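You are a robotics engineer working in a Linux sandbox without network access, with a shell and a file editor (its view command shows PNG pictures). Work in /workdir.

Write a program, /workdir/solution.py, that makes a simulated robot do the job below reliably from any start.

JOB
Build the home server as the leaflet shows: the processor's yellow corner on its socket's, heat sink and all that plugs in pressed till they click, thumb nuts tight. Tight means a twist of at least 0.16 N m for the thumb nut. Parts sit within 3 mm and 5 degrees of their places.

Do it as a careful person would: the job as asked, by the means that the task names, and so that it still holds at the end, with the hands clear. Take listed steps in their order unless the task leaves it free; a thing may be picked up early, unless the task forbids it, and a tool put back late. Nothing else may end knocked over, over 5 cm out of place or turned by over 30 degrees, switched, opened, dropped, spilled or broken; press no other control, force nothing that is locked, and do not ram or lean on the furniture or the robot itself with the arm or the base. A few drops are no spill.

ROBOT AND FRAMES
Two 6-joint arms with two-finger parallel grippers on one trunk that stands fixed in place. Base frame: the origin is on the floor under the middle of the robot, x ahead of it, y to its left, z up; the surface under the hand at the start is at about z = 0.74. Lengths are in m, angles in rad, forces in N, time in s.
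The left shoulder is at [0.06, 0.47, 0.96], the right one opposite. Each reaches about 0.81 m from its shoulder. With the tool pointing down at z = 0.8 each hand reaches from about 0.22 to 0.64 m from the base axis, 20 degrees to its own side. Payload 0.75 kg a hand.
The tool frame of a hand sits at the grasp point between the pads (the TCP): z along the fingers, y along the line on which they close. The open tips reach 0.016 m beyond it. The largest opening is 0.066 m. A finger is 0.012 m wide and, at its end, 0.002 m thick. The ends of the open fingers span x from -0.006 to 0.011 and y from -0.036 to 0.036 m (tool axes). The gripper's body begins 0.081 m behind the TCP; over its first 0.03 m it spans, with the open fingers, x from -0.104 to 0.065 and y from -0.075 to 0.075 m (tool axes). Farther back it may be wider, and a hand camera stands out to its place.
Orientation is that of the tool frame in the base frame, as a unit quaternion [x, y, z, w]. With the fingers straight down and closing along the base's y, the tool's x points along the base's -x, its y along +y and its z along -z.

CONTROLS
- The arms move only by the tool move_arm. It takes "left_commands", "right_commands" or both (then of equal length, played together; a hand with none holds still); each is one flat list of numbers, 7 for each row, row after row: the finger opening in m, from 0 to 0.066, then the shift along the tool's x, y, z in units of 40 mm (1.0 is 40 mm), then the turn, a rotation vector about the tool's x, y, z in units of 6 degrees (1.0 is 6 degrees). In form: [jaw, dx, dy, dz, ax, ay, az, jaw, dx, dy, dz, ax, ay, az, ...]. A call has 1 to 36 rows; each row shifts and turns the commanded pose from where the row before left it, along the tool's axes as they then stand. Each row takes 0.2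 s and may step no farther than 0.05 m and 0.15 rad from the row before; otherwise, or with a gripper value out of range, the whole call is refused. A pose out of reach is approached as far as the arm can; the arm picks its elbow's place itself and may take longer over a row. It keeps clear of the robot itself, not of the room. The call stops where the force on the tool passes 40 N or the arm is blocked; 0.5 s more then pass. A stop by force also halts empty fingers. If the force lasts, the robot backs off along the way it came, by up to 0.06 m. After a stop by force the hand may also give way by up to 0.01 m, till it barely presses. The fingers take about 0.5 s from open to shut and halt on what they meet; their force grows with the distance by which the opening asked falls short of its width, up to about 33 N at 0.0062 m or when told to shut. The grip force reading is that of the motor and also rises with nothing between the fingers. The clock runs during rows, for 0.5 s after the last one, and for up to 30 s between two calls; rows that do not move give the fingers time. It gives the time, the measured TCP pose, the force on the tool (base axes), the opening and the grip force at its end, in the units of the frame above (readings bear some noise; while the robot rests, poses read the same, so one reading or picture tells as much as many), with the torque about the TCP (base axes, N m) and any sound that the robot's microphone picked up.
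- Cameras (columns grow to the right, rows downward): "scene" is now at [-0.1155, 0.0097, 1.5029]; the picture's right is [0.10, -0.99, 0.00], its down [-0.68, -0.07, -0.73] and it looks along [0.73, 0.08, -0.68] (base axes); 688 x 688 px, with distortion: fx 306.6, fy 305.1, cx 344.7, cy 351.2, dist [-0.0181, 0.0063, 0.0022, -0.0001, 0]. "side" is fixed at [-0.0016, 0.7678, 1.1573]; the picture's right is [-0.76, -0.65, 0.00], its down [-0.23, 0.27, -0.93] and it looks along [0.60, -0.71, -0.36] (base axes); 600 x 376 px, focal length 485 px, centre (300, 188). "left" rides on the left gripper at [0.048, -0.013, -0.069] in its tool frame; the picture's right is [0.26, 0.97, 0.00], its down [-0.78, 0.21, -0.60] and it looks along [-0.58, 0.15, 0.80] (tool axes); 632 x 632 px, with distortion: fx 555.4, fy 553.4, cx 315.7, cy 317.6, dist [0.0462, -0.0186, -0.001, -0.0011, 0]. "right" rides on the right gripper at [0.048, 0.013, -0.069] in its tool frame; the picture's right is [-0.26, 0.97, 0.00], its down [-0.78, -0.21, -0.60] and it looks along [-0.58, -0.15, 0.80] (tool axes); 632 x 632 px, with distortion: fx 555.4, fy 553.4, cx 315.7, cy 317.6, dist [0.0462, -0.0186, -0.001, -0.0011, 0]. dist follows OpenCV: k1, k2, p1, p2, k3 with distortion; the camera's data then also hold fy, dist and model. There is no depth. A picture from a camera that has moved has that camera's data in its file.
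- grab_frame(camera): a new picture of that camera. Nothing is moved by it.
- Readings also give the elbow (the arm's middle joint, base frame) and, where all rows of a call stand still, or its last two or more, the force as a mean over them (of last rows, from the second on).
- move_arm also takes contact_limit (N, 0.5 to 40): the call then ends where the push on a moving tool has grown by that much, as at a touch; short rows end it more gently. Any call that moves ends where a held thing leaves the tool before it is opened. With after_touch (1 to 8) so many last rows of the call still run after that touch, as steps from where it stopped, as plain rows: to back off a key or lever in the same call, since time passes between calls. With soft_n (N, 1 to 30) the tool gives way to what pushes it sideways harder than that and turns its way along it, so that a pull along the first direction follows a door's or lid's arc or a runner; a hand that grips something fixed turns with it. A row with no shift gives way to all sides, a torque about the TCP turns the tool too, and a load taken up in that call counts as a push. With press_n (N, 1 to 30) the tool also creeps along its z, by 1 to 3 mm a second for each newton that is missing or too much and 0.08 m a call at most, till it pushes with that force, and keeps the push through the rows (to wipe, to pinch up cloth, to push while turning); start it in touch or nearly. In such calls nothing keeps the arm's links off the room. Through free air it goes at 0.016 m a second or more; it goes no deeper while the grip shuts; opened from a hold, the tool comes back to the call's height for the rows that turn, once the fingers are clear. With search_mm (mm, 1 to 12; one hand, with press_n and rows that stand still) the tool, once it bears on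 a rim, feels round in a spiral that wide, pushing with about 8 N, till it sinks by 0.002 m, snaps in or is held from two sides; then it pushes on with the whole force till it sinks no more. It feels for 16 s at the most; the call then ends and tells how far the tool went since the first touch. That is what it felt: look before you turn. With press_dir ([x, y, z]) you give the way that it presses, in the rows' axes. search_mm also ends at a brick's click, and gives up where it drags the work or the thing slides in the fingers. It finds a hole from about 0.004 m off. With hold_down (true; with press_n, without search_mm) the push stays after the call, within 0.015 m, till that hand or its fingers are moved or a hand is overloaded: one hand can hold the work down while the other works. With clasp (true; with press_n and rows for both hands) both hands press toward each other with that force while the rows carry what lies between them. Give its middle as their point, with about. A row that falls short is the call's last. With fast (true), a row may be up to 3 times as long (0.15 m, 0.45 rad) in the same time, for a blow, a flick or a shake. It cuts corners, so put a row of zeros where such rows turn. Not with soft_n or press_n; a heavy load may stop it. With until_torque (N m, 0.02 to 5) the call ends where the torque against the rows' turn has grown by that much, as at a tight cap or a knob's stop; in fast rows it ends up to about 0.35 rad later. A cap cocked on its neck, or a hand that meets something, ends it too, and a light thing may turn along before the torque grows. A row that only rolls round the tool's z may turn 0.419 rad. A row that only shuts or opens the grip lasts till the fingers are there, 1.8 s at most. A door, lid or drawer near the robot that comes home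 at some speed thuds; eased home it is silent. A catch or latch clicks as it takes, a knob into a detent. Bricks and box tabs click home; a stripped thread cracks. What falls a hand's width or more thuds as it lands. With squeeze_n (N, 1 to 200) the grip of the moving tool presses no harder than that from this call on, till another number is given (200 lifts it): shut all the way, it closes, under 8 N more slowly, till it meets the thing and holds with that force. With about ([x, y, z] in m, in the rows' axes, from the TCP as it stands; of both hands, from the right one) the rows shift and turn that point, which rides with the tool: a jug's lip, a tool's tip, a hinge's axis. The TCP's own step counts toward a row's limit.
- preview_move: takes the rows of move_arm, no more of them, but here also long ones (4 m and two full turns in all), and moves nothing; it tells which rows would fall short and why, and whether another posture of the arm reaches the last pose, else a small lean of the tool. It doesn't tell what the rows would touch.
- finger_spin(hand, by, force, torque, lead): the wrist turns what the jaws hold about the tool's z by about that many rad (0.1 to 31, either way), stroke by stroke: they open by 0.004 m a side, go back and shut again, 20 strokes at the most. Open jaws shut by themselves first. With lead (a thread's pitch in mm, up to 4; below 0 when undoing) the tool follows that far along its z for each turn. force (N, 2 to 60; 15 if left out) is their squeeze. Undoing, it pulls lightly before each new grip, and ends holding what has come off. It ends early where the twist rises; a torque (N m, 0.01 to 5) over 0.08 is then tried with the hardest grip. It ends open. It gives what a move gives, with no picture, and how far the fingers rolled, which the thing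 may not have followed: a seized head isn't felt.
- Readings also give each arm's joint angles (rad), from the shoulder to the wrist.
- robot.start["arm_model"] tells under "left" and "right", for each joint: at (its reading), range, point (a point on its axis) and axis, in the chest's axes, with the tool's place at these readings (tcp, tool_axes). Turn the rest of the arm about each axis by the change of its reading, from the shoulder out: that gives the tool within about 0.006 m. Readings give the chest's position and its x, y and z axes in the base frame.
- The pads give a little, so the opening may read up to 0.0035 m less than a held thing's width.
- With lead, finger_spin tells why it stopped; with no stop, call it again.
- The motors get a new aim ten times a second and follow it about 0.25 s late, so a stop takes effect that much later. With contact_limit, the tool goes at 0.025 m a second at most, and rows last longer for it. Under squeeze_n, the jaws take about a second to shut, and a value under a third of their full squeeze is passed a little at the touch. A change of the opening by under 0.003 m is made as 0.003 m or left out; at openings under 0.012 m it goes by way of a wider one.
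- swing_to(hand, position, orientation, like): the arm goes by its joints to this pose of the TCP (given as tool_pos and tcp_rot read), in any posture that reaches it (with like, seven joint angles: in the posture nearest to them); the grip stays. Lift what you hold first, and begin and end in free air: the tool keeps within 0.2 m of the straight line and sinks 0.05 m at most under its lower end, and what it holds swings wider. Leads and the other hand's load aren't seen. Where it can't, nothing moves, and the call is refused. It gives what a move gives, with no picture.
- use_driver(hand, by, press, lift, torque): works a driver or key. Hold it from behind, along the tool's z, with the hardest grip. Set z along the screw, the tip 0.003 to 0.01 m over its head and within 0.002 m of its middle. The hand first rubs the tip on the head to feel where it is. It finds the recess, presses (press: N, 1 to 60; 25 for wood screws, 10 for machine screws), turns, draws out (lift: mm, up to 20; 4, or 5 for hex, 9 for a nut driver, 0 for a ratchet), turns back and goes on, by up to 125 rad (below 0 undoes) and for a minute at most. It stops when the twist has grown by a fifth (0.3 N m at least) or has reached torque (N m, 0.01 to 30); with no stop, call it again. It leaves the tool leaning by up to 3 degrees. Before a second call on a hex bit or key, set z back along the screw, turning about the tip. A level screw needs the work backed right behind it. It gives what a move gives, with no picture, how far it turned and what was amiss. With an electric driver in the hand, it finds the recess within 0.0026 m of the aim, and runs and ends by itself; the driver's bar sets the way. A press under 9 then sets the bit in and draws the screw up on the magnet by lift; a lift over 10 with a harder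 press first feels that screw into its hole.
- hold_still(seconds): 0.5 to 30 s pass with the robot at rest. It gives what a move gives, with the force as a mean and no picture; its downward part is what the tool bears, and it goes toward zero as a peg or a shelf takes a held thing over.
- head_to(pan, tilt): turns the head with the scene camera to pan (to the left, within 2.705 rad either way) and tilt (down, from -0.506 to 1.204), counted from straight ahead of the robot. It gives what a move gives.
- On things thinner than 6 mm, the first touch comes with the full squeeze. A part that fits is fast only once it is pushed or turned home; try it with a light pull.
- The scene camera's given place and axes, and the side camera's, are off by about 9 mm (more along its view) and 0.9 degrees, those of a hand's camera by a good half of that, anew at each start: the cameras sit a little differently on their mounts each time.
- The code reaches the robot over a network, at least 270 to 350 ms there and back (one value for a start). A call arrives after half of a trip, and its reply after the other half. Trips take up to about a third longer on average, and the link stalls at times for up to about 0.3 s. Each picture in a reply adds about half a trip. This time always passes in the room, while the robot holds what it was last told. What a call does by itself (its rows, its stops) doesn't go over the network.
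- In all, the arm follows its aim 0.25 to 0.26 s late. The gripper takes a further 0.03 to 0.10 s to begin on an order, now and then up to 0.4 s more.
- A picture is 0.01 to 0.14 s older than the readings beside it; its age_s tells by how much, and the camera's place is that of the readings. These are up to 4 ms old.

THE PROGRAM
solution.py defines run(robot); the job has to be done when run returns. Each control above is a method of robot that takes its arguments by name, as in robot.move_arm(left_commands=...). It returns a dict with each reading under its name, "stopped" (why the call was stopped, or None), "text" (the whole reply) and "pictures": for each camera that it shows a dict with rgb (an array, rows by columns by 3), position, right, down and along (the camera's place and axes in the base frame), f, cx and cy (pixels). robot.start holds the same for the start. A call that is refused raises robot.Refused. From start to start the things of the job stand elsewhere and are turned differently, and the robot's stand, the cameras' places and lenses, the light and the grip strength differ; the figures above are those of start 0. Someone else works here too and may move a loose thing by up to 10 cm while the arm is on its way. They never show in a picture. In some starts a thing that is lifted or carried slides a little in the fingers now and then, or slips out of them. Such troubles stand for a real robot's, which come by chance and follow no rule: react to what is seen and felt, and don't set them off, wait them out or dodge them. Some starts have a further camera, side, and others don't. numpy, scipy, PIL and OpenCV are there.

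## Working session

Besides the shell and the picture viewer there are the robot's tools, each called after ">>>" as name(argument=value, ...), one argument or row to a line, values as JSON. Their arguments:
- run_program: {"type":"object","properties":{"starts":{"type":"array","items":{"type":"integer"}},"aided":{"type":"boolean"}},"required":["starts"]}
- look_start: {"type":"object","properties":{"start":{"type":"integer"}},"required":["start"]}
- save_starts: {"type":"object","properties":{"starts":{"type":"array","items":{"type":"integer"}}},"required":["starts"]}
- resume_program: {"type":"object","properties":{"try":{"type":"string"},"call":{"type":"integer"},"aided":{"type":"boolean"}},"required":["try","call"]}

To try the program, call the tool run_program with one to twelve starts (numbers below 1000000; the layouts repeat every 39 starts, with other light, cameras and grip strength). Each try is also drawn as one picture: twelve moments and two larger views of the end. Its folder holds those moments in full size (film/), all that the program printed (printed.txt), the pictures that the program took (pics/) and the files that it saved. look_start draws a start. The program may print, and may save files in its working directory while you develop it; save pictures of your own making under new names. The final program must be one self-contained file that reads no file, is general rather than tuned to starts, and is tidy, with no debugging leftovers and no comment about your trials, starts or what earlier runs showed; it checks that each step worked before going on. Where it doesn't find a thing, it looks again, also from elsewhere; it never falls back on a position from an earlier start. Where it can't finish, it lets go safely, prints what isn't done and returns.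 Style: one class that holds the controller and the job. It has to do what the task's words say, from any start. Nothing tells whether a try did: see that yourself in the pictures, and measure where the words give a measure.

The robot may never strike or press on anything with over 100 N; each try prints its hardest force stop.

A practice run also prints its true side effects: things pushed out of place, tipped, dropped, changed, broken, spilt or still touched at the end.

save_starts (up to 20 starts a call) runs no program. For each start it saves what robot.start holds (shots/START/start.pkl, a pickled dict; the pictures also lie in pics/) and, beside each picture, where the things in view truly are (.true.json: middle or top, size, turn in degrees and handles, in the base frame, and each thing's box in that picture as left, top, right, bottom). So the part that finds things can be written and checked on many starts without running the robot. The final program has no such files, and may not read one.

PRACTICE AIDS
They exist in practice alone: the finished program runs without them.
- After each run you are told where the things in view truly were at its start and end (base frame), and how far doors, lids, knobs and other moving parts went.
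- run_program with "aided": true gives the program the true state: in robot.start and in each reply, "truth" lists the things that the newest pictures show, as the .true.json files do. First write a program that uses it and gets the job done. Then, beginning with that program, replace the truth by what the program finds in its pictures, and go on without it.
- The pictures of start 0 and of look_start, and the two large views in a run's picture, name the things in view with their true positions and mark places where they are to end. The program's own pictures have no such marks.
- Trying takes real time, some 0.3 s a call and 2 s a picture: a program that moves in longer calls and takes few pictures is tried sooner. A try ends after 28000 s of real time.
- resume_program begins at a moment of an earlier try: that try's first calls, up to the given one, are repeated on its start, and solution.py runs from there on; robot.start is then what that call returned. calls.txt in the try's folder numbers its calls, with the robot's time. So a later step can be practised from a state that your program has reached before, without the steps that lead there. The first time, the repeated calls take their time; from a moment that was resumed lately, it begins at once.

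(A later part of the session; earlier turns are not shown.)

```bash
cd /workdir && cat src/50_class.py
```

```text
# ---------------------------------------------------------------- the controller and the job

STIFFNESS = np.array([43.0, 265.0, 227.0, 78.0, 37.0, 10.4])
SAG = np.array([0.0, -0.012, -0.006, 0.0, -0.008, 0.0])
SLACK = np.array([0.008, 0.022, 0.016, 0.004, 0.0, 0.008])
STICKY = np.array([True] * 3 + [False] * 3)
LIFTING = np.array([False, True, True, False, False, False])
FICKLE = np.array([0.002, 0.004, 0.004])
STEADY = np.array([0.0006, 0.0008, 0.001, 0.002, 0.002, 0.002])
OPEN, NUT_OPENING = 0.066, 0.037
PINCH = np.array([0.003, 0, 0.008])
TIGHT = 0.21
PLUGS = ("heat sink", "card", "stick")
REACH = {"tube": 0.738, "cover": 0.66, "nut": 0.572}
PLAINLY = {"cover": 0.55, "tube": 0.4, "nut": 0.4, "heat sink": 0.4, "processor": 0.4}


class Trouble(Exception):
    """A step did not work out."""


class ServerBuilder:
    """Keeps a joint estimate of the arms' errors and of all the things' poses, and does the job by it."""

    def __init__(self, robot):
        self.robot = robot
        start = robot.start
        self.chain = {side: chain_of(start["arm_model"][side], np.array(start["chest position"])) for side in SIDES}
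        self.angles, self.gap, self.force = {}, {}, {}
        self.note(start)
        self.trend = {side: np.zeros(6) for side in SIDES}
        self.slack = {side: SLACK.copy() for side in SIDES}
        self.sag = {side: SAG.copy() for side in SIDES}
        self.asked = dict(self.angles)
        self.aim = {side: self.angles[side] + SAG for side in SIDES}
        self.jaw = {side: OPEN for side in SIDES}
        self.held = {side: None for side in SIDES}
        self.mounts = {side: [inv(self.tool_read(side)) @ camera_pose(start["pictures"][side])] for side in SIDES}
        names = [f"{side} {what}" for side in SIDES for what in ("joints", "play", "camera")]
        names += ["scene camera", *SHAPES]
        self.index = {name: slice(6 * k, 6 * k + 6) for k, name in enumerate(names)}
        self.cov = np.zeros((6 * len(names), 6 * len(names)))
        self.value, self.parent = {}, {}
        for side in SIDES:
            self.believe(f"{side} joints", np.zeros(6), np.eye(6) * (1.8 * DEG) ** 2)
            self.believe(f"{side} play", np.zeros(6), np.eye(6) * 0.0006 ** 2)
            self.believe(f"{side} camera", self.mounts[side][0], spread_of((5, 5, 5, 0.6, 0.6, 0.6)), side)
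        self.nested, self.fitted, self.clicked, self.sought = set(), set(), set(), set()
        self.cache, self.bound, self.home = {}, {}, {}
        self.stand = skin(STAND, 15)
        self.table_edge = None
        self.heard = ""

    # ------------------------------------------------------------ what is known

    def believe(self, name, value, doubt, parent=None):
        """Starts anew on one entry of the estimate."""
        at = self.index[name]
        self.value[name], self.parent[name] = value, parent
        self.cov[at, :] = self.cov[:, at] = 0
        self.cov[at, at] = doubt

    def loosen(self, name, doubt):
        self.cov[self.index[name], self.index[name]] += doubt

    def true_angles(self, side):
        return self.angles[side] + self.value[f"{side} joints"] + self.value[f"{side} play"]

    def tool_read(self, side):
        return forward(self.chain[side], self.angles[side])

    def where(self, name):
        """The pose of a hand, a camera or a thing in the base frame."""
        if name is None:
            return np.eye(4)
        if name in SIDES:
            return forward(self.chain[name], self.true_angles(name))
        return self.where(self.parent[name]) @ self.value[name]

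    def rates(self, name):
        """How that pose twists, in its own frame, with the estimate's errors."""
        rates = np.zeros((6, len(self.cov)))
        if name in SIDES:
            own = np.kron(np.eye(2), self.where(name)[:3, :3].T) @ jacobian(self.chain[name], self.true_angles(name))
            rates[:, self.index[f"{name} joints"]] = rates[:, self.index[f"{name} play"]] = own
        elif name is not None:
            rates = adjoint(inv(self.value[name])) @ self.rates(self.parent[name])
            rates[:, self.index[name]] += np.eye(6)
        return rates

    def relative(self, name, base):
        pose = inv(self.where(base)) @ self.where(name)
        return pose, self.rates(name) - adjoint(inv(pose)) @ self.rates(base)

    def rests_on(self, name, parent, doubt):
        """Notes that a thing, where it now is, has passed to another support."""
        pose, rates = self.relative(name, parent)
        at, shared = self.index[name], rates @ self.cov
        self.cov[at, :], self.cov[:, at] = shared, shared.T
        self.cov[at, at] = shared @ rates.T + doubt
        self.value[name], self.parent[name] = pose, parent
        self.nested.discard(name)

    def things(self):
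        return [name for name in SHAPES if name in self.value]

    def model(self, name):
        """A thing's edge model, with the parts that sit in their places on it."""
        riders = tuple((part, part in self.fitted) for part in PARTS
                       if part in self.nested and self.parent[part] == name)
        if (name, riders) not in self.cache:
            blocks = list(SHAPES[name])
            for part, fitted in riders:
                blocks += moved(SHAPES[part], PARTS[part]["seat" if fitted else "home"])
            self.cache[name, riders] = solid(blocks, 1.2 if name in PARTS else 2.5)
        return self.cache[name, riders]

    def obstacles(self, ignore=()):
        """Points on all the things that stand about."""
        clouds = [self.stand]
        for name in self.things():
            if name not in ignore and self.parent[name] not in SIDES:
                if name not in self.cache:
                    self.cache[name] = skin(SHAPES[name])
                clouds.append(carry(self.where(name), self.cache[name]))
        return np.concatenate(clouds)

    # ------------------------------------------------------------ looking

    def look(self, camera):
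        pic = dict(self.robot.grab_frame(camera=camera)["pictures"][camera])
        pic["camera"] = f"{camera} camera"
        if camera == "scene":
            if pic["camera"] in self.value:
                self.believe(pic["camera"], self.value[pic["camera"]], spread_of((2, 2, 3, 0.15, 0.15, 0.15)))
            else:
                self.believe(pic["camera"], camera_pose(pic), spread_of((7, 7, 12, 0.8, 0.8, 0.8)))
            return pic
        self.mounts[camera].append(inv(self.tool_read(camera)) @ camera_pose(pic))
        first = self.mounts[camera][0]
        mount = first @ twist(np.median([untwist(inv(first) @ later) for later in self.mounts[camera]], 0))
        self.angles[camera] = self.refined(camera, (camera_pose(pic) @ inv(mount))[:3, 3])
        blur = self.cov[self.index[pic["camera"]], self.index[pic["camera"]]][:3, :3].trace() ** 0.5
        size = 2 * int(7 + 3 * blur / MM) + 1
        pic["hidden"] = cv2.dilate(finger_mask(pic, self.value[pic["camera"]], self.gap[camera]),
                                   cv2.getStructuringElement(cv2.MORPH_ELLIPSE, (size, size)))
        return pic

    def surroundings(self, pic, name):
        """The models of all else that may hide a thing or stand behind it, with their poses in the camera."""
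        camera = inv(self.where(pic["camera"]))
        others = [(self.model(thing), camera @ self.where(thing)) for thing in self.things()
                  if thing not in (name, "clear cover") and thing not in self.nested]
        if name in self.nested:
            self.nested.remove(name)
            others = self.surroundings(pic, name)
            self.nested.add(name)
            return others
        return others + [(solid(hand_blocks(side, self.gap[side])), camera @ self.where(side))
                         for side in SIDES if pic["camera"] != f"{side} camera"]

    def match(self, pic, name, extra=0.0):
        """Fits a thing's model to a picture, starting from the estimate; extra widens the search."""
        pose, rates = self.relative(name, pic["camera"])
        doubt = rates @ self.cov @ rates.T + spread_of((0.12, 0.12, 0.12, 0.04, 0.04, 0.04)) + extra
        found = seek(pic, self.model(name), pose, doubt, self.surroundings(pic, name))
        return {**found, "name": name, "extra": extra, "doubt": doubt, "rates": rates,
                "move": untwist(inv(pose) @ found["pose"])}

    def accept(self, found):
        """Takes a fit into the estimate."""
        self.loosen(found["name"], found["extra"])
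        belief = np.linalg.inv(found["doubt"])
        gain = self.cov @ found["rates"].T @ belief
        left = np.linalg.inv(belief + found["info"])
        self.cov -= gain @ (found["doubt"] - left) @ gain.T
        self.cov = (self.cov + self.cov.T) / 2
        step = gain @ found["move"]
        for name, value in self.value.items():
            part = step[self.index[name]]
            self.value[name] = value @ twist(part) if value.ndim == 2 else value + part

    def see(self, pic, name, widths=(0.0,), least=0.4, enough=0.6):
        """Looks for a thing near where it is thought to be, ever more widely; gives the share of it found, or 0."""
        best = None
        for extra in widths:
            found = self.match(pic, name, extra)
            if found["count"] >= 9 and found["share"] >= (least if best is None else best["share"] + 0.08):
                best = found
                if found["share"] >= enough:
                    break
        if best is None:
            return 0.0
        self.accept(best)
        return best["share"]

    def hunt(self, pic, name, around, radius, least=0.4, swing=np.pi):
        """Searches a picture for a thing that stands within radius of a pose, turned by up to swing either way."""
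        parent, before = self.parent[name], (self.value.get(name), self.cov.copy())
        guesses, step = scan(pic, self.model(name), inv(self.where(pic["camera"])), around, radius,
                             min(swing, np.pi / len(turns_of(name))))
        taken = [self.where(twin)[:2, 3] for twin in self.things() if twin != name and kind_of(twin) == kind_of(name)]
        # The cover lies flat on its rails or, less likely, aslant on the tray's rim.
        stances = [(1, 0.3, 0), (5, 4, 0.08)] if name == "clear cover" else [(3, 1, 0) if name in PARTS else (1, 0.05, 0)]
        best = {"worth": least}
        for guess, (height, lean, handicap) in itertools.product(guesses, stances):
            if all(norm(guess[:2, 3] - place) > 0.012 for place in taken):
                close = spread_of((step / MM / 2, step / MM / 2, height, lean, lean, 2))
                self.believe(name, inv(self.where(parent)) @ guess, close, parent)
                found = self.match(pic, name)
                if found["count"] >= 12 and found["share"] - handicap >= best["worth"]:
                    best = {**found, "worth": found["share"] - handicap, "guess": self.value[name], "close": close}
        if "guess" not in best:
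            self.value[name], self.cov = before
            if before[0] is None:
                del self.value[name]
            return False
        wide = spread_of((40, 40, 0, 0, 0, 15))
        self.believe(name, best["guess"], best["close"], parent)
        self.accept({**best, "extra": wide, "doubt": best["doubt"] + wide})
        self.nested.discard(name)
        return True

    def mark_agrees(self, pic):
        """Whether the processor's yellow corner shows where the estimate has it; if not, the estimate is turned."""
        name, turns = "processor", [frame(axes=rot("z", k * np.pi / 2)) for k in range(4)]
        pose = self.relative(name, pic["camera"])[0]
        uv = pixels(pic, np.array([[carry(pose @ turn, YELLOW_CORNER) for turn in turns]])).astype(np.float32)
        yellow = cv2.remap(smooth(pic, 1.5), uv, None, cv2.INTER_LINEAR)[0] @ (0.5, 0.5, -1)
        if yellow.argmax():
            self.believe(name, self.value[name] @ turns[yellow.argmax()], spread_of([1] * 6), self.parent[name])
            self.nested.discard(name)
        return yellow[0] - yellow[1:].max() > 20

    def locate(self, pic, name, least=0.4):
        """Looks for a thing where it was and, if it is not plainly there, wherever it may have been pushed to."""
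        plain = 0.38 if name == "chassis" and "clear cover" in self.fitted else 0.5
        share = self.see(pic, name, [spread_of((s, s, 0, 0, 0, s / 3)) for s in (0.5, 4)], least, plain)
        if share > plain:
            return True
        return self.hunt(pic, name, self.where(name), 0.11, max(share + 0.12, plain - 0.05), 30 * DEG) or share > 0

    # ------------------------------------------------------------ moving

    def refined(self, side, place):
        """The joint readings, which are coarse, mended to agree with the tool's place as read."""
        rates = jacobian(self.chain[side], self.angles[side])[:3]
        miss = place - self.tool_read(side)[:3, 3]
        return self.angles[side] + rates.T @ np.linalg.solve(rates @ rates.T + 0.04 ** 2 * np.eye(3), miss)

    def note(self, reply):
        for side in SIDES:
            self.angles[side] = np.array(reply[f"{side}_joint angles"])[JOINTS]
            self.angles[side] = self.refined(side, np.array(reply[f"{side}_tool_pos"]))
            self.gap[side] = reply[f"{side}_finger_gap"]
            self.force[side] = np.array(reply[f"{side}_force"])

    def call(self, control, **arguments):
        before = dict(self.angles)
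        reply = getattr(self.robot, control)(**arguments)
        self.note(reply)
        self.heard += str(reply.get("heard") or "")
        for side in SIDES:
            travel = norm(self.angles[side] - before[side])
            self.believe(f"{side} play", np.zeros(6), np.eye(6) * 0.0006 ** 2)
            self.loosen(f"{side} joints", np.eye(6) * min(travel, 1.0) * 0.0003 ** 2)
        return reply

    def solve(self, side, pose):
        """The readings at which the tool truly is at pose, or None."""
        angles = inverse(self.chain[side], pose)
        return None if angles is None else angles - self.value[f"{side} joints"]

    def play(self, aims, step=0.035, still=1, **options):
        """Leads the arms' commands through lists of joint angles, in rows of at most step (m)."""
        tracks = {side: [self.aim[side]] for side in aims}
        for stage in zip(*aims.values()):
            count = 1
            for side, aim in zip(aims, stage):
                span = tracks[side][-1] + np.linspace(0, 1, 4)[:, None] * (aim - tracks[side][-1])
                moves = [apart(b, a) for a, b in itertools.pairwise(forward(self.chain[side], q) for q in span)]
                longest = max(max(norm(move[:3]) / step, norm(move[3:]) / min(0.125, 6 * step)) for move in moves)
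                count = max(count, int(3 * longest) + 1)
            for side, aim in zip(aims, stage):
                tracks[side] += list(np.linspace(tracks[side][-1], aim, count + 1)[1:])
        rows = {}
        for side, track in tracks.items():
            track += track[-1:] * still
            poses = [forward(self.chain[side], angles) for angles in track]
            rows[side] = [np.r_[self.jaw[side], untwist(inv(a) @ b) / ([0.04] * 3 + [6 * DEG] * 3)]
                          for a, b in itertools.pairwise(poses)]
        total = len(rows[side])
        for first in range(0, total, 36):
            reply = self.call("move_arm", **options, **{f"{side}_commands": np.ravel(part[first:first + 36]).tolist()
                                                        for side, part in rows.items()})
            for side, track in tracks.items():
                self.aim[side] = track[min(first + 36, total)]
                if reply["stopped"]:
                    self.aim[side] = self.angles[side] + self.sag[side]
            if reply["stopped"]:
                break
        return reply

    def lead(self, side, angles):
        """By how much the commands must run ahead of the joints; the shoulder rubs more as the arm reaches out."""
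        reach = norm((forward(self.chain[side], angles)[:3, 3] - self.chain[side]["point"][1])[:2])
        return self.trend[side] * self.slack[side] / 2 * [1, 0.25 + reach / 0.6, 1, 1, 1, 1]

    def aims_for(self, side, postures):
        """Commands that bring the joints to these readings in turn, in spite of their friction."""
        aims, last = [], np.where(STICKY, self.angles[side], self.asked[side])
        for posture in postures:
            moving = np.abs(posture - last) > STEADY
            self.trend[side] = np.where(moving, np.sign(posture - last), self.trend[side])
            last = np.where(moving | ~STICKY, posture, last)
            aims.append(last + self.sag[side] + self.lead(side, last))
        self.asked[side] = last
        return aims

    def drive(self, postures, free=True, **options):
        """Moves the arms through lists of readings; moves that end free of any touch teach sag and friction."""
        before, trends = dict(self.angles), dict(self.trend)
        reply = self.play({side: self.aims_for(side, path) for side, path in postures.items()}, **options)
        for side in postures if free and not reply["stopped"] else ():
            near = norm(self.asked[side] - before[side]) < 0.15
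            beyond = (self.angles[side] - self.asked[side]) * self.trend[side]
            turned = near & STICKY & (trends[side] * self.trend[side] < 0)
            self.slack[side] = np.clip(self.slack[side] - 0.6 * turned * beyond, 0, 2.2 * SLACK)
            sag = self.aim[side] - self.angles[side] - self.lead(side, self.angles[side])
            self.sag[side] = self.sag[side] + np.where(STICKY, 1, 0.4 if near else 0.8) * (sag - self.sag[side])
        return reply

    def learn_friction(self, side):
        """Rocks the big joints to and fro in free air."""
        posture = self.angles[side]
        for way in (1, -1, 1, -1):
            self.drive({side: [posture - way * 0.012 * STICKY]}, still=2)

    def straight(self, side, goal, start=None):
        """The readings along a straight line to goal, or None."""
        start = self.where(side) if start is None else start
        count = int(max(norm(apart(goal, start)[:3]) / 0.012, norm(apart(goal, start)[3:]) / 0.1)) + 1
        path = [self.solve(side, between(start, goal, k / count)) for k in range(1, count + 1)]
        return None if any(angles is None for angles in path) else path

    def glide(self, side, goal, step=0.015, **options):
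        path = self.straight(side, goal)
        if path is None:
            raise Trouble(f"the {side} hand cannot reach that far")
        return self.drive({side: path}, step=step, **options)

    def posture_for(self, side, goal, point, height=1.0 * MM, lean=0.9 * DEG, caution=1.0):
        """Readings that put a point of the tool at its place in the pose goal, sparing the joints that stick."""
        scale = np.array([0.5 * MM, 0.5 * MM, height, lean, lean, 0.5 * DEG])
        tool = self.where(side)
        miss = apart(goal @ frame(point), tool @ frame(point)) / scale
        rates = adjoint(frame(-tool[:3, :3] @ point)) @ jacobian(self.chain[side], self.true_angles(side))
        rates /= scale[:, None]
        options = []
        for big in itertools.product((0, 1), repeat=3):
            used = rates * np.r_[big, 1, 1, 1]
            step = np.linalg.solve(used.T @ used + 30 * np.eye(6), used.T @ miss)
            risk = caution * FICKLE * big * np.where(step[:3] * self.trend[side][:3] > 0, 0.35, 1)
            options.append((norm(miss - rates @ step) ** 2 + ((rates[:, :3] * risk) ** 2).sum(), step))
        return self.angles[side] + min(options, key=lambda option: option[0])[1]

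    def settle(self, side, goal, point=(0, 0, 0), within=1.0 * MM, height=1.5 * MM, lean=1.3 * DEG):
        """Brings a point of the tool to its place in the pose goal, in free air."""
        for caution in (1, 1, 0.4, 0.4, 0.4):
            miss = apart(goal @ frame(point), self.where(side) @ frame(point))
            if norm(miss[:2]) < within and abs(miss[2]) < height and norm(miss[3:]) < lean:
                return
            self.drive({side: [self.posture_for(side, goal, point, height, caution=caution)]}, step=0.012, still=2)

    def strain(self, side, point, force):
        """By how much the commands must lead the joints for a point of the tool to push with this force."""
        rates = jacobian(self.chain[side], self.true_angles(side))
        return rates.T @ np.r_[force, np.cross(self.where(side)[:3, :3] @ point, force)] / STIFFNESS

    def bear(self, side, goal, point, forces, guided=False, **options):
        """Leads the tool to goal and has its point push with each force in turn, by winding up the joints."""
        aim = self.aims_for(side, [self.posture_for(side, goal, point, *(2 * MM, 0.2 * DEG)[:2 * guided])])[0]
        aims = [aim + self.strain(side, point, force) for force in forces]
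        return self.play({side: aims}, **{"step": 0.012, "still": 2, **options})

    def relax(self, side, lean=0.0):
        """Takes the load off a hand where it is, but for a lean (N) downward."""
        self.trend[side], self.asked[side] = np.zeros(6), self.angles[side]
        self.play({side: [self.angles[side] + self.sag[side] + self.strain(side, np.zeros(3), -lean * UP)]}, step=0.02)

    def set_jaw(self, side, opening, **options):
        self.jaw[side] = float(np.clip(opening, 0, OPEN))
        return self.call("move_arm", **{f"{side}_commands": [self.jaw[side], 0, 0, 0, 0, 0, 0]}, **options)

    def clearance(self, side, points, gap=None):
        """A function that gives the room round the hand and what it holds, at a pose of the tool."""
        hand = bounds(hand_blocks(side, max(self.gap[side], self.jaw[side]) if gap is None else gap))
        load = self.held[side]
        if load is None:
            return lambda pose: room_around(hand, pose, points)
        boxes, grasp = bounds(SHAPES[load]), self.value[load]
        return lambda pose: min(room_around(hand, pose, points), room_around(boxes, pose @ grasp, points))

    def in_way_of(self, side):
        """Points on all that a hand must keep clear of: the things, the other hand and its load."""
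        blocks, load = hand_blocks(other(side), max(self.gap[other(side)], 0.02)), self.held[other(side)]
        clouds = [self.obstacles(), carry(self.where(other(side)), skin(blocks, 15))]
        return np.concatenate(clouds + ([carry(self.where(load), skin(SHAPES[load]))] if load else []))

    def lifted(self, side, pose, height):
        """Readings that raise the tool from pose to height, drawing it towards its shoulder where they must."""
        inward = self.chain[side]["point"][1] - pose[:3, 3]
        inward *= [1, 1, 0] / np.hypot(*inward[:2])
        path, drawn = [], 0.0
        for rise in np.arange(height - pose[2, 3], 0, -0.015)[::-1]:
            while drawn < 0.2:
                angles = self.solve(side, shifted(pose, UP * rise + inward * drawn))
                if angles is not None:
                    path.append(angles)
                    break
                drawn += 0.002
        return path

    def lift(self, side, by, step=0.015):
        tool = self.where(side)
        return self.drive({side: self.lifted(side, tool, tool[2, 3] + by)}, step=step)

    def route(self, side, goal, end):
        """The lowest clear way to a pose and its readings, end: how much it cuts into the margins, and its readings."""
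        room, start = self.clearance(side, self.in_way_of(side)), self.where(side)
        ends = [(room(pose) - 0.003, pose) for pose in (start, goal)]
        routes = []
        for height in (0, *np.arange(min(start[2, 3], goal[2, 3]) + 0.03, TABLE_Z + 0.4, 0.03)):
            up, down = self.lifted(side, start, height), self.lifted(side, goal, height)[::-1]
            route = up + up[-1:] + down[:1] + down + [end]
            worst = 0.0
            for a, b in itertools.pairwise([self.angles[side], *route]):
                count = int(np.abs((b - a) * [1, 1, 1, 0.5, 0.5, 0.25]).max() / 0.025) + 2
                for angles in np.linspace(a, b, count)[1:]:
                    pose = forward(self.chain[side], angles + self.value[f"{side} joints"])
                    wanted = min(0.028, *(least + 0.4 * norm(apart(pose, near) * [1, 1, 0, 0.1, 0.1, 0.1])
                                          for least, near in ends))
                    worst = max(worst, (wanted - room(pose)) / max(wanted, 0.01))
            routes.append((worst + 0.002 * len(routes), route))
            if worst < 0.1:
                break
        return min(routes, key=lambda option: option[0])

    def travel(self, side, goal, end=None, detour=True):
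        """Takes the tool to a pose (or its readings, end) in free air, over or round whatever stands in between."""
        end = self.solve(side, goal) if end is None else end
        if end is None:
            raise Trouble(f"the {side} hand cannot reach that far")
        if np.abs(end - self.angles[side]).max() < 0.02 and abs(self.gap[side] - self.jaw[side]) < 0.003:
            return
        risk, route = self.route(side, goal, end)
        if risk > 0.5 and detour:
            self.park(side)
            risk, route = self.route(side, goal, end)
        if risk > 0.85:
            raise Trouble(f"the {side} hand has no clear way")
        last = route[-2] if len(route) > 1 else self.angles[side]
        route.insert(-1, end + (last - end) * min(1, 0.03 / max(norm(last - end), 1e-6)))
        if self.drive({side: route}, step=0.025 if self.held[side] else 0.04, still=2)["stopped"]:
            raise Trouble(f"the {side} hand was stopped on its way")

    def park(self, side, aside=0.36):
        self.travel(side, frame((0.36, aside if side == "left" else -aside, TABLE_Z + 0.31), DOWN), detour=False)

    def view_of(self, side, target, distance, heading, tilt):
        """The tool's pose at which its camera has target in the clear upper part of its picture."""
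        axes = rot("z", heading) @ rot("y", -tilt) @ DOWN
        eye = self.value[f"{side} camera"]
        return frame(target - axes @ carry(eye, np.array([0, -0.28, 0.96]) * distance), axes)

    def vantage(self, side, target, distance, heading=None, tilt=0.0):
        """Takes a hand to where its camera sees target, as nearly from the asked direction as it can."""
        away = target - self.chain[side]["point"][1]
        heading = np.arctan2(away[1], away[0]) if heading is None else heading
        room = self.clearance(side, self.in_way_of(side), None if self.held[side] else OPEN)
        ways = itertools.product(np.arange(-180, 180, 15) * DEG, np.arange(-10, 51, 10) * DEG, (1, 1.2, 1.45))
        for turn, lean, farther in sorted(ways, key=lambda w: abs(w[0]) + 2 * abs(w[1] - tilt) + 2 * w[2]):
            pose = self.view_of(side, target, distance * farther, heading + turn, lean)
            angles = self.solve(side, pose)
            if angles is not None and ease_of(self.chain[side], angles) > 0.15 and room(pose) >= 0.03:
                if not self.held[side] and room(self.where(side)) > 0.01:
                    self.jaw[side] = OPEN
                self.travel(side, pose)
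                return True
        return False
```

```bash
cd /workdir && cat src/55_stage.py
```

```text
    # ------------------------------------------------------------ finding the things

    def overview(self):
        """Finds the chassis and the two trays beside it in a picture from the head; gives that picture."""
        for attempt, (pan, tilt) in enumerate(((0, 0), (0, 0.85), (0.2, 0.7), (-0.2, 0.95))):
            for side in SIDES:
                self.park(side, 0.36 + 0.05 * attempt)
            if attempt:
                self.call("head_to", pan=pan, tilt=tilt)
            for name in ("scene camera", "chassis", *TRAYS):
                self.value.pop(name, None)
                self.parent[name] = None
            pic = self.look("scene")
            if self.hunt(pic, "chassis", lying(0.47, 0, 0), 0.22) and all(
                    self.hunt(pic, tray, lying(0.47, self.where("chassis")[1, 3] + aside, 0), 0.2)
                    for tray, aside in zip(TRAYS, (0.28, -0.28))):
                return pic
        raise Trouble("the chassis and its trays are not in sight")

    def near_edge(self, pic):
        """Where the bright table top begins in front of the robot."""
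        ahead, aside = np.arange(0.15, 0.5, 0.002), np.arange(-0.4, 0.4, 0.01)
        points = np.stack(np.broadcast_arrays(ahead[:, None], aside, TABLE_Z), -1)
        uv = pixels(pic, carry(inv(self.where(pic["camera"])), points)).astype(np.float32)
        blue = np.percentile(cv2.remap(smooth(pic, 1.0), uv, None, cv2.INTER_LINEAR)[..., 2], 70, axis=1)
        return ahead[np.argmax(blue > 0.75 * blue.max())]

    def survey(self):
        """Finds the things and the table's edge, and lets each hand learn its errors by looking at them."""
        self.parent.update({name: part["on"] for name, part in PARTS.items()})
        self.nested = set(PARTS) - {"clear cover"}
        pic = self.overview()
        for name, part in PARTS.items():
            self.believe(name, spot(part["home"]), spread_of((0.4, 0.4, 0.2, 0.2, 0.2, 0.4)), part["on"])
        for side, tray, inward in zip(SIDES, TRAYS, (-DEG, DEG)):
            for distance, heading, tilt in ((0.34, 20, 0), (0.25, -80, 0), (0.25, 110, 0), (0.25, 30, 35)):
                if self.vantage(side, self.where(tray)[:3, 3] + 0.03 * UP, distance, heading * inward, tilt * DEG):
                    self.locate(self.look(side), tray)
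            self.find(side, "chassis")
            self.learn_friction(side)
            self.park(side)
        self.find("right", "clear cover")
        self.table_edge = self.near_edge(pic)
        self.home = {name: self.where(name) for name in ("chassis", *TRAYS)}

    def find(self, side, name):
        """Looks for a thing from above, and from other sides if need be, till it is found."""
        place, support, kind = self.where(name)[:3, 3], self.parent[name], kind_of(name)
        outward = place - self.chain[side]["point"][1]
        distance, least = {"chassis": (0.33, 0.4), "cover": (0.38, 0.62)}.get(kind, (0.27, 0.4))
        doubts = [spread_of((s, s, 0, 0, 0, s / 2)) for s in (0.5, 6)]
        for turn, tilt in ((0, 0), (60, 10), (-60, 10)):
            if self.vantage(side, place + 0.02 * UP, distance, np.arctan2(*outward[1::-1]) + turn * DEG, tilt * DEG):
                pic = self.look(side)
                if support:
                    self.locate(pic, support, 0.3)
                share = self.see(pic, name, doubts, least)
                if share > 0.65 or self.hunt(pic, name, self.where(name), 0.14, max(share + 0.1, 0.5)) or share:
                    return
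        raise Trouble(f"the {name} is not to be found")

    # ------------------------------------------------------------ sliding the chassis and the trays

    def holds_on(self, side, name, path, opening):
        """The ways for a hand to hold a thing: how many poses of its path each can follow, a merit, and the grip."""
        riders = [part for part in PARTS if self.parent[part] == name]
        room, passing = (self.clearance(side, points[points[:, 2] > TABLE_Z + 0.015], opening)
                         for points in (self.obstacles(), self.obstacles(ignore=[name, *riders])))
        options = []
        for grip, cost in handles_of(name):
            eases = []
            for pose in path:
                angles = self.solve(side, pose @ grip)
                if angles is None or ease_of(self.chain[side], angles) < 0.15:
                    break
                eases.append(ease_of(self.chain[side], angles))
            approach = [path[0] @ grip @ frame((0, 0, -back)) for back in (0, 0.025, 0.05)]
            merit = self.merit(side, approach, room) if eases else 0
            if merit > 0:
                count = next((k for k in range(len(eases)) if passing(path[k] @ grip) < 0.004), len(eases))
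                options.append((count, merit + min(eases) - cost, grip))
        return options

    def choose_holds(self, sides, name, path, opening):
        """Grips for one hand, or for two that keep apart, and how many poses of the path they can follow."""
        hand = hand_blocks("left", opening)
        boxes, points = bounds(hand), skin(hand, 15)
        teams = itertools.product(*(self.holds_on(side, name, path, opening) for side in sides))
        for team in sorted(teams, key=lambda team: (-min(hold[0] for hold in team), -sum(hold[1] for hold in team))):
            count, grips = min(hold[0] for hold in team), [hold[2] for hold in team]
            if count < min(3, len(path)):
                break
            spans = [(pose @ grips[0] - pose @ grips[-1])[1, 3] for pose in path[:count]]
            left, right = path[0] @ grips[0], path[0] @ grips[-1]
            if len(sides) == 1 or (min(spans) > 0.1 and room_around(boxes, left, carry(right, points)) >= 0.03):
                return count, dict(zip(sides, grips))
        raise Trouble(f"the {name} cannot be taken hold of")

    def haul(self, sides, path):
        """Leads what the hands hold along a path, learning on the way how hard each must pull; ends at a snag."""
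        grips = {side: inv(path[0]) @ self.where(side) for side in sides}
        pulls = {side: np.zeros(3) for side in sides}
        for k, pose in enumerate(path[1:] + path[-1:] * 4, 2):
            postures = {side: self.solve(side, pose @ grips[side]) for side in sides}
            if any(angles is None for angles in postures.values()):
                return
            aims = {side: [self.aims_for(side, [postures[side]])[0] + self.strain(side, PINCH, pulls[side])]
                    for side in sides}
            if self.play(aims, step=0.007, still=0)["stopped"] or min(self.gap[side] for side in sides) < 0.001:
                return
            misses = {side: (carry(pose @ grips[side], PINCH) - carry(self.where(side), PINCH))[:2] for side in sides}
            worst = max(norm(miss) for miss in misses.values())
            if (k >= len(path) and worst < 0.004) or worst > 0.032:
                return
            for side, miss in misses.items():
                give = jacobian(self.chain[side], self.true_angles(side))[:2]
                more = 0.8 * np.linalg.solve(give / STIFFNESS @ give.T, miss)
                pull = pulls[side][:2] + more * min(1, 6 / max(norm(more), 1))
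                pulls[side][:2] = pull * min(1, 20 / max(norm(pull), 1))

    def footing(self, sides):
        """A level frame that goes along with what these hands hold."""
        tools = [self.where(side) for side in sides]
        points = np.array([carry(tool, PINCH) for tool in tools])
        across = points[0] - points[1] if len(sides) == 2 else tools[0][:3, 1]
        return lying(*points.mean(0)[:2], np.arctan2(across[1], across[0]))

    def shove(self, name, *goals):
        """Slides the chassis with both hands, or a tray with one, by way of these poses."""
        sides = SIDES if name == "chassis" else (SIDES[TRAYS.index(name)],)
        path = [self.where(name)]
        for start, goal in itertools.pairwise((path[0], *goals)):
            span = apart(goal, start)
            count = int((norm(span[:2]) + 0.13 * abs(span[5])) / 0.018) + 1
            path += [between(start, goal, k / count) for k in range(1, count + 1)]
        opening = 0.032 if name == "chassis" else 0.014
        for side in SIDES:
            self.park(side)
        count, grips = self.choose_holds(sides, name, path, opening)
        for side in sides:
            self.reach_for(side, name, grips[side], opening)
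        for side in sides:
            self.set_jaw(side, 0)
        before = inv(self.footing(sides)) @ self.where(name)
        self.haul(sides, path[:count])
        for side in sides:
            self.relax(side)
        self.value[name] = self.footing(sides) @ before
        self.loosen(name, spread_of((3, 3, 0, 0, 0, 1.5)))
        for side in sides:
            self.set_jaw(side, opening)
            self.back_off(side)
        for side in sides[::-1]:
            self.park(side)
        self.locate(self.look("scene"), name, 0.3)

    def slide(self, name, goal, within, turn=np.pi):
        """Shoves a thing till it is within this distance and turn of goal."""
        for _ in range(5):
            miss = apart(goal, self.where(name))
            if norm(miss[:2]) < within and abs(miss[5]) < turn:
                return
            self.shove(name, goal)
        raise Trouble(f"the {name} does not slide into place")

    def make_room(self, low, high):
        """Slides the trays outward till the table is clear from y = low to y = high."""
        for name, sign, limit in zip(TRAYS, (1, -1), (high, low)):
            for _ in range(3):
                tray = self.where(name)
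                need = sign * (limit - inner_rim(tray, sign))
                if need < 0.006:
                    break
                way = [shifted(tray, (0, sign * (need + 0.006), 0))]
                if name == "cover tray":
                    self.straighten_cover()
                    if self.home[name][1, 3] - way[0][1, 3] > 0.02:
                        # Out at the table's end the tray only passes along the front, clear of what stands behind.
                        nearer = (min(0, self.table_edge + 0.1 - tray[0, 3]), 0, 0)
                        way = [shifted(tray, nearer), shifted(way[0], nearer)]
                self.shove(name, *way)

    def straighten_cover(self):
        """Lays a cover that hangs over its tray's rim back in the middle."""
        name, home = "clear cover", spot(PARTS["clear cover"]["home"])
        off = untwist(inv(home) @ self.value[name])
        if self.parent[name] == "cover tray" and norm(off[:2]) + 0.1 * abs(wrap(off[5], np.pi)) > 0.018:
            self.park("left")
            self.fetch("right", name, "cover tray", home)
            self.set_down("right", name)

    def spare_reach(self, name, chassis):
        """How much farther off a part's seat could be for its hand, with the chassis at this pose."""
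        kind = kind_of(name)
        place = carry(chassis, np.array(PARTS[name]["seat"]) * MM * (kind in REACH))
        return REACH.get(kind, 0.556) - norm((place - self.chain[hand_for(name)]["point"][1])[:2])

    def work_place(self, names, ahead, margin):
        """The pose for the chassis at which the first of these parts, and most after it, are in reach."""
        def worth(place):
            spares = [self.spare_reach(name, place) for name in names]
            served = len(list(itertools.takewhile(lambda spare: spare >= margin, spares)))
            return served, min(spares[0], margin), -abs(place[1, 3] - self.home["chassis"][1, 3])

        height = self.where("chassis")[2, 3]
        return max((lying(ahead, y, -np.pi / 2, height) for y in np.arange(-0.1, 0.14, 0.003)), key=worth)

    def turn_chassis(self, work):
        """Turns the chassis round, well back from the table's edge and clear of the trays."""
        aside = max(inner_rim(self.where("cover tray"), -1) + 0.158, work[1, 3] - 0.035)
        pivot = (max(0.4, self.table_edge + 0.15), aside, work[2, 3])
        self.make_room(min(work[1, 3] - 0.124, aside - 0.158), max(work[1, 3] + 0.124, aside + 0.158))
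        self.slide("chassis", frame(pivot, self.where("chassis")[:3, :3]), 0.012)
        self.slide("chassis", frame(pivot, work[:3, :3]), 0.03, 15 * DEG)

    def stage(self, names):
        """Stands the chassis square on the table where the first of these parts is in reach."""
        ahead = max(0.365, self.table_edge + 0.1)
        for attempt in range(6):
            chassis = self.where("chassis")
            askew, beyond = abs(wrap(yaw_of(chassis) + np.pi / 2)), chassis[0, 3] - ahead
            if askew < 7 * DEG and -0.015 < beyond < 0.025 and self.spare_reach(names[0], chassis) > 0:
                return
            work = self.work_place(names, ahead, 0.008 + 0.003 * attempt)
            if askew > 22 * DEG:
                self.turn_chassis(work)
            self.make_room(work[1, 3] - 0.124, work[1, 3] + 0.124)
            self.shove("chassis", work)
        raise Trouble("the chassis does not slide into place")

    def tidy_up(self):
        """Slides the trays back to where they stood, with the server between them."""
        astray = [name for name in TRAYS if norm(apart(self.home[name], self.where(name))[:2]) > 0.03]
        rims = [inner_rim(self.home[name], sign) for name, sign in zip(TRAYS, (1, -1))]
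        chassis = self.where("chassis")
        if astray and not rims[1] + 0.11 < chassis[1, 3] < rims[0] - 0.11:
            self.slide("chassis", shifted(chassis, (0, np.mean(rims) - chassis[1, 3], 0)), 0.02)
        for name, sign, rim in zip(TRAYS, (1, -1), rims):
            if name in astray:
                short = max(0, sign * (self.where("chassis")[1, 3] - rim) + 0.124)
                goal, tray = shifted(self.home[name], (0, sign * short, 0)), self.where(name)
                self.shove(name, shifted(goal, (tray[0, 3] - goal[0, 3], 0, 0)), goal)
                self.slide(name, goal, 0.018, 15 * DEG)
```

```bash
cd /workdir && cat src/60_parts.py
```

```text
    # ------------------------------------------------------------ taking a part

    def merit(self, side, poses, room):
        """How well the tool can pass through these poses; below 0 if it cannot."""
        postures = [self.solve(side, pose) for pose in poses]
        if any(angles is None for angles in postures):
            return -9.0
        ease = min(ease_of(self.chain[side], angles) for angles in postures)
        twisted = max(0.1 * abs(angles[3]) + 0.02 * abs(angles[5]) for angles in postures)
        space = min(room(pose) for pose in poses)
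        return min(ease, 0.7) - twisted + min(space, 0.012) / 0.012 if space > 0.002 else space / 0.004 - 1.5

    def choose_grip(self, side, name, place):
        """The best grip for taking a part to place: its merit, the grip, its width, and the place, turned to suit."""
        kind, entry = kind_of(name), PARTS[name]["entry"] * MM
        points = self.obstacles(ignore=(name,))
        if kind == "processor":
            points = points[points[:, 2] > TABLE_Z + 0.027]
        rises = (0.04 * (kind == "tube"), entry / 2, entry + 0.012)
        start, options = self.where(name), []
        for grip, width, cost in grips_of(name, name in self.nested):
            room = self.clearance(side, points, width + 0.009)
            taking = [(self.merit(side, (pose, raised(pose, 0.03), pose @ frame((0, 0, -0.04))), room), turn)
                      for turn in turns_of(name) for pose in [start @ turn @ grip]]
            putting = [(self.merit(side, [raised(place @ turn @ grip, rise) for rise in rises], room), turn)
                       for turn in turns_of(name)]
            (take, first), (put, second) = (max(ways, key=lambda way: way[0]) for ways in (taking, putting))
            options.append((min(take, put) + 0.2 * max(take, put) - cost, min(take, put),
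                            first @ grip, width, place @ second @ inv(first)))
        return max(options, key=lambda option: option[0])[1:]

    def reach_for(self, side, name, grip, opening):
        """Takes the open fingers round a thing, after a last look at it from just short of there."""
        kind = kind_of(name)
        standoffs = [self.where(name) @ grip @ frame((0, 0, -back)) for back in (0.06, 0.05, 0.04)]
        self.jaw[side] = opening
        self.travel(side, next((pose for pose in standoffs if self.solve(side, pose) is not None), standoffs[-1]))
        pic = self.look(side)
        shares = [self.see(pic, self.parent[name] or name, [spread_of((1.5, 1.5, 0, 0, 0, 0.4))], 0.35)]
        if name in PARTS:
            shares.append(self.see(pic, name, [spread_of((s, s, 0, 0, 0, s)) for s in (0.3, 3)]))
        if shares[-1] < PLAINLY.get(kind, 0) and name not in self.sought:
            raise Trouble(f"the {name} is not where it was")
        if name == "processor" and not self.mark_agrees(pic):
            raise Trouble("the processor's yellow corner is not where it was")
        goal = self.where(name) @ grip
        self.settle(side, goal @ frame((0, 0, -0.032)), within=2 * MM, height=4 * MM)
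        fine = kind in (*TRAYS, "processor", "nut")
        self.glide(side, raised(goal, fine * 0.003))
        self.settle(side, goal, within=1.5 * MM, height=0.7 * MM if fine else 2 * MM)
        if norm(apart(goal, self.where(side))[:3]) > 0.006:
            raise Trouble(f"the fingers do not get round the {name}")

    def back_off(self, side, by=0.05):
        """Draws the open fingers straight back."""
        tool = self.where(side)
        path = self.straight(side, tool @ frame((0, 0, -by))) or self.lifted(side, tool, tool[2, 3] + by)
        self.drive({side: path}, step=0.015)

    def play_in_hand(self, name, sigmas):
        to_part = adjoint(inv(self.value[name]))
        return to_part @ spread_of(sigmas) @ to_part.T

    def fetch(self, side, name, support, place):
        """Takes hold of a part with a grip that also suits the place on a support that it is bound for."""
        merit, grip, width, goal = self.choose_grip(side, name, self.where(support) @ place)
        if merit < -2.2:
            raise Trouble(f"the {side} hand has no good grip on the {name}")
        self.bound[name] = support, inv(self.where(support)) @ goal
        self.reach_for(side, name, grip, width + 0.012)
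        self.set_jaw(side, 0)
        if not abs(self.gap[side] - width) < 0.0024:
            self.set_jaw(side, width + 0.012)
            raise Trouble(f"the fingers missed the {name}")
        # The pads centre and square the part, but leave it free to slide between them.
        error = untwist(inv(self.where(side)) @ self.where(name) @ grip) * [1, 0, 1, 0, 1, 0]
        self.believe(name, twist(error) @ inv(grip), 0, side)
        self.loosen(name, self.play_in_hand(name, (0.7, 0.3, 0.7, 0.4, 0.6, 0.6)))
        self.nested.discard(name)
        self.held[side] = name
        if not self.entered(name):
            self.lift(side, 0.028, step=0.008)
            self.check_hold(side)

    def still_holds(self, side):
        name = self.held[side]
        return self.gap[side] > max(min(PARTS[name]["size"][:2]) * MM * (name != "clear cover") - 0.005, 0.0015)

    def check_hold(self, side):
        if not self.still_holds(side):
            raise Trouble(f"the {self.held[side]} has slipped out of the fingers")

    # ------------------------------------------------------------ putting it in its place

    def goal_of(self, name):
        support, place = self.bound[name]
        return self.where(support) @ place

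    def tool_for(self, name, rise):
        """The tool's pose that has the held part this high over its goal."""
        return raised(self.goal_of(name), rise) @ inv(self.value[name])

    def rise_of(self, name):
        return self.where(name)[2, 3] - self.goal_of(name)[2, 3]

    def overhang(self, name):
        """How far the fingertips reach below a held part."""
        return 0.017 - self.value[name][2, 3]

    def entered(self, name):
        """Whether a part has got into its guides or onto its post."""
        off = carry(inv(self.where("chassis") @ spot(PARTS[name]["seat"])), self.where(name)[:3, 3])
        return norm(off[:2]) < 0.004 and off[2] < PARTS[name]["entry"] * MM - 0.002

    def watch(self, side, name, turn=0):
        """Takes the idle hand to where its camera sees, from the side, how a part goes in."""
        kind, inward = kind_of(name), -1 if side == "left" else 1
        if kind in REACH:
            distance, heading, tilt = {"tube": (0.3, 50, 25), "cover": (0.36, 60, 20), "nut": (0.32, 90, 40)}[kind]
            target = carry(self.where("chassis"), np.array([*PARTS[name]["seat"][:2], 125]) * MM)
        else:
            distance, heading, tilt = 0.42, 90, 30
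            target = self.where("chassis")[:3, 3] + 0.06 * UP
        if not self.vantage(side, target, distance, inward * (heading + turn) * DEG, tilt * DEG):
            raise Trouble(f"the {side} hand finds no place to watch from")

    def hover(self, name):
        """The tool's pose from which a held part is lined up; a nut must not hide its post."""
        return self.tool_for(name, PARTS[name]["entry"] * MM + (0.03 if kind_of(name) == "nut" else 0.014))

    def carry_over(self, side, name):
        """Brings a held part to just over its seat, with the other hand watching."""
        if kind_of(name) in REACH:
            self.travel(side, self.hover(name))
            self.watch(other(side), name, 75 * (kind_of(name) == "tube"))
        elif norm(apart(self.hover(name), self.where(side))[:2]) > 0.02:
            over = self.lifted(side, self.hover(name), self.tool_for(name, 0.145)[2, 3])[-1]
            self.travel(side, forward(self.chain[side], over + self.value[f"{side} joints"]), over)
        self.check_hold(side)
        if not self.locate(self.look(other(side)), "chassis", 0.3):
            raise Trouble("the chassis is not where it was")
        if norm(apart(self.hover(name), self.where(side))[:3]) > 0.02:
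            self.travel(side, self.hover(name))

    def sight(self, side, name):
        """Finds out by eye how a held part lies in the fingers, and where its seat is."""
        kind = kind_of(name)
        eye = other(side) if kind in ("card", "tube", "cover") else side
        self.check_hold(side)
        slides = [self.play_in_hand(name, (s, 0.05, s, 0.05, s, 0.05)) for s in (0.2, 3)]
        for camera in (eye,) if kind == "tube" else dict.fromkeys((side, eye)):
            pic = self.look(camera)
            self.see(pic, "chassis", least=0.33)
            if camera == eye and not self.see(pic, name, slides, enough=1):
                self.see(pic, name, [self.play_in_hand(name, (7, 0.1, 7, 0.1, 8, 0.1))], 0.5)

    def line_up(self, side, name, turns):
        """Puts a held part just over its seat; a tube's end is looked at from two sides."""
        for turn, rise, within in zip(turns, (0.006, 0.003), (1.5 * MM, 0.7 * MM)):
            if kind_of(name) == "tube":
                self.watch(other(side), name, turn)
            self.sight(side, name)
            rise += max(PARTS[name]["entry"] * MM, self.overhang(name))
            self.settle(side, self.tool_for(name, rise), self.value[name][:3, 3], within, 2 * MM)

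    def push(self, side, name, force, wiggle=0.0, by=0.002):
        """Pushes a held part down its way, with a circling side force of wiggle (N) to free it."""
        forces = [np.array([wiggle * np.cos(a), wiggle * np.sin(a), -force]) for a in np.arange(9) * np.pi / 2]
        self.bear(side, self.tool_for(name, self.rise_of(name) - by), self.value[name][:3, 3],
                  (forces if wiggle else []) + [-force * UP], guided=kind_of(name) not in ("tube", "nut"))

    def enter(self, side, name):
        """Lines a held part up and feels it into its guides or onto its post."""
        kind, entry = kind_of(name), PARTS[name]["entry"] * MM
        for turns in ((75, 0), (0, 75), (75, 20), (20, 95)):
            self.line_up(side, name, turns)
            inside = max(entry - 0.003, 0.002, self.overhang(name) + 0.002) + 0.0015 * (kind == "nut")
            self.bear(side, self.tool_for(name, max(entry - 0.004, self.overhang(name))), self.value[name][:3, 3],
                      [0 * UP], step=0.004)
            # A tube would swivel in the fingers if it were rubbed about on its post.
            for wiggle in (0,) if kind == "tube" else (0, 2):
                if self.rise_of(name) > inside:
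                    self.push(side, name, 4, wiggle)
            if kind in PLUGS and inside < self.rise_of(name) < entry - 0.0013:
                self.push(side, name, 9, 2)
            if kind == "tube" and self.rise_of(name) <= inside:
                self.glide(side, self.tool_for(name, entry - 0.015), step=0.008, free=False)
                self.sight(side, name)
            aside = norm(apart(self.goal_of(name), self.where(name))[:2])
            if self.rise_of(name) <= inside and aside < (0.0012 if self.overhang(name) > 0.002 else 0.004):
                return
            self.relax(side)
            self.lift(side, apart(self.hover(name), self.where(side))[2], step=0.008)
            self.loosen(name, self.play_in_hand(name, (1, 0.3, 1, 0.5, 1.5, 0.5)))
        raise Trouble(f"the {name} does not go in")

    def press_home(self, side, name):
        """Pushes a held part straight down, ever harder till it clicks, and then once more."""
        for _ in range(4):
            if self.rise_of(name) > 0.009:
                self.push(side, name, 3, by=min(self.rise_of(name) - 0.004, 0.015))
        for force, wiggle in ((10, 0), (18, 0), (25, 0), (25, 3), (31, 0)):
            self.push(side, name, force, wiggle)
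            if self.has_clicked():
                self.push(side, name, min(force + 5, 31))
                return

    def has_clicked(self):
        """Whether a click has been heard, and no pop of a catch letting go since."""
        return self.heard.rfind("snap") > self.heard.rfind("pop")

    def run_down(self, side, name):
        """Leads a held tube down its post as far as there is room for the hand."""
        hand, points = bounds(hand_blocks(side, self.gap[side] + 0.009)), self.in_way_of(side)
        rise = 0.05
        while rise > 0.006 and self.solve(side, self.tool_for(name, rise - 0.005)) is not None and room_around(
                hand, self.tool_for(name, rise - 0.005), points) > 0.005:
            rise -= 0.005
        self.glide(side, self.tool_for(name, rise), step=0.01, free=False)

    def let_go(self, side, name):
        """Opens the fingers round a part that has got to its goal."""
        if name != "processor":
            self.relax(side, 6 * self.has_clicked())
        self.set_jaw(side, self.gap[side] + 0.009)
        support, place = self.bound[name]
        rise = 0 if kind_of(name) in ("tube", "processor") else max(0.0, self.rise_of(name))
        self.held[side] = None
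        self.believe(name, raised(place, rise), spread_of((1, 1, 2, 1, 1, 1)), support)

    def set_down(self, side, name):
        """Stands a held part on the flat place that it is bound for."""
        self.travel(side, self.tool_for(name, 0.018))
        self.check_hold(side)
        pic = self.look(side)
        self.see(pic, self.bound[name][0], least=0.33)
        self.see(pic, name, [self.play_in_hand(name, (s, 0.05, s, 0.05, s, 0.05)) for s in (0.2, 3)])
        self.settle(side, self.tool_for(name, 0.006), self.value[name][:3, 3], 2 * MM, 2.5 * MM)
        self.push(side, name, 2, by=self.rise_of(name))
        self.let_go(side, name)
        self.believe(name, self.bound[name][1], spread_of((2, 2, 0.5, 0.3, 0.3, 2)), self.bound[name][0])
        self.lift(side, 0.035)

    def sits(self, camera, name):
        """Looks whether a part is in its seat."""
        pic = self.look(camera)
        self.see(pic, "chassis", least=0.33)
        seen = self.see(pic, name, (0.0, spread_of((2, 2, 3, 3, 3, 3))), 0.33)
        off = untwist(inv(self.goal_of(name)) @ self.where(name))
        if name == "processor":
            return seen > 0 and np.abs(off[:3]).max() < 0.0017 and norm(off[3:5]) < 1.5 * DEG and self.mark_agrees(pic)
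        return seen > 0 and norm(off[:3]) < (0.0045 if name == "clear cover" else 0.0027) and norm(off[3:5]) < 4.5 * DEG
```

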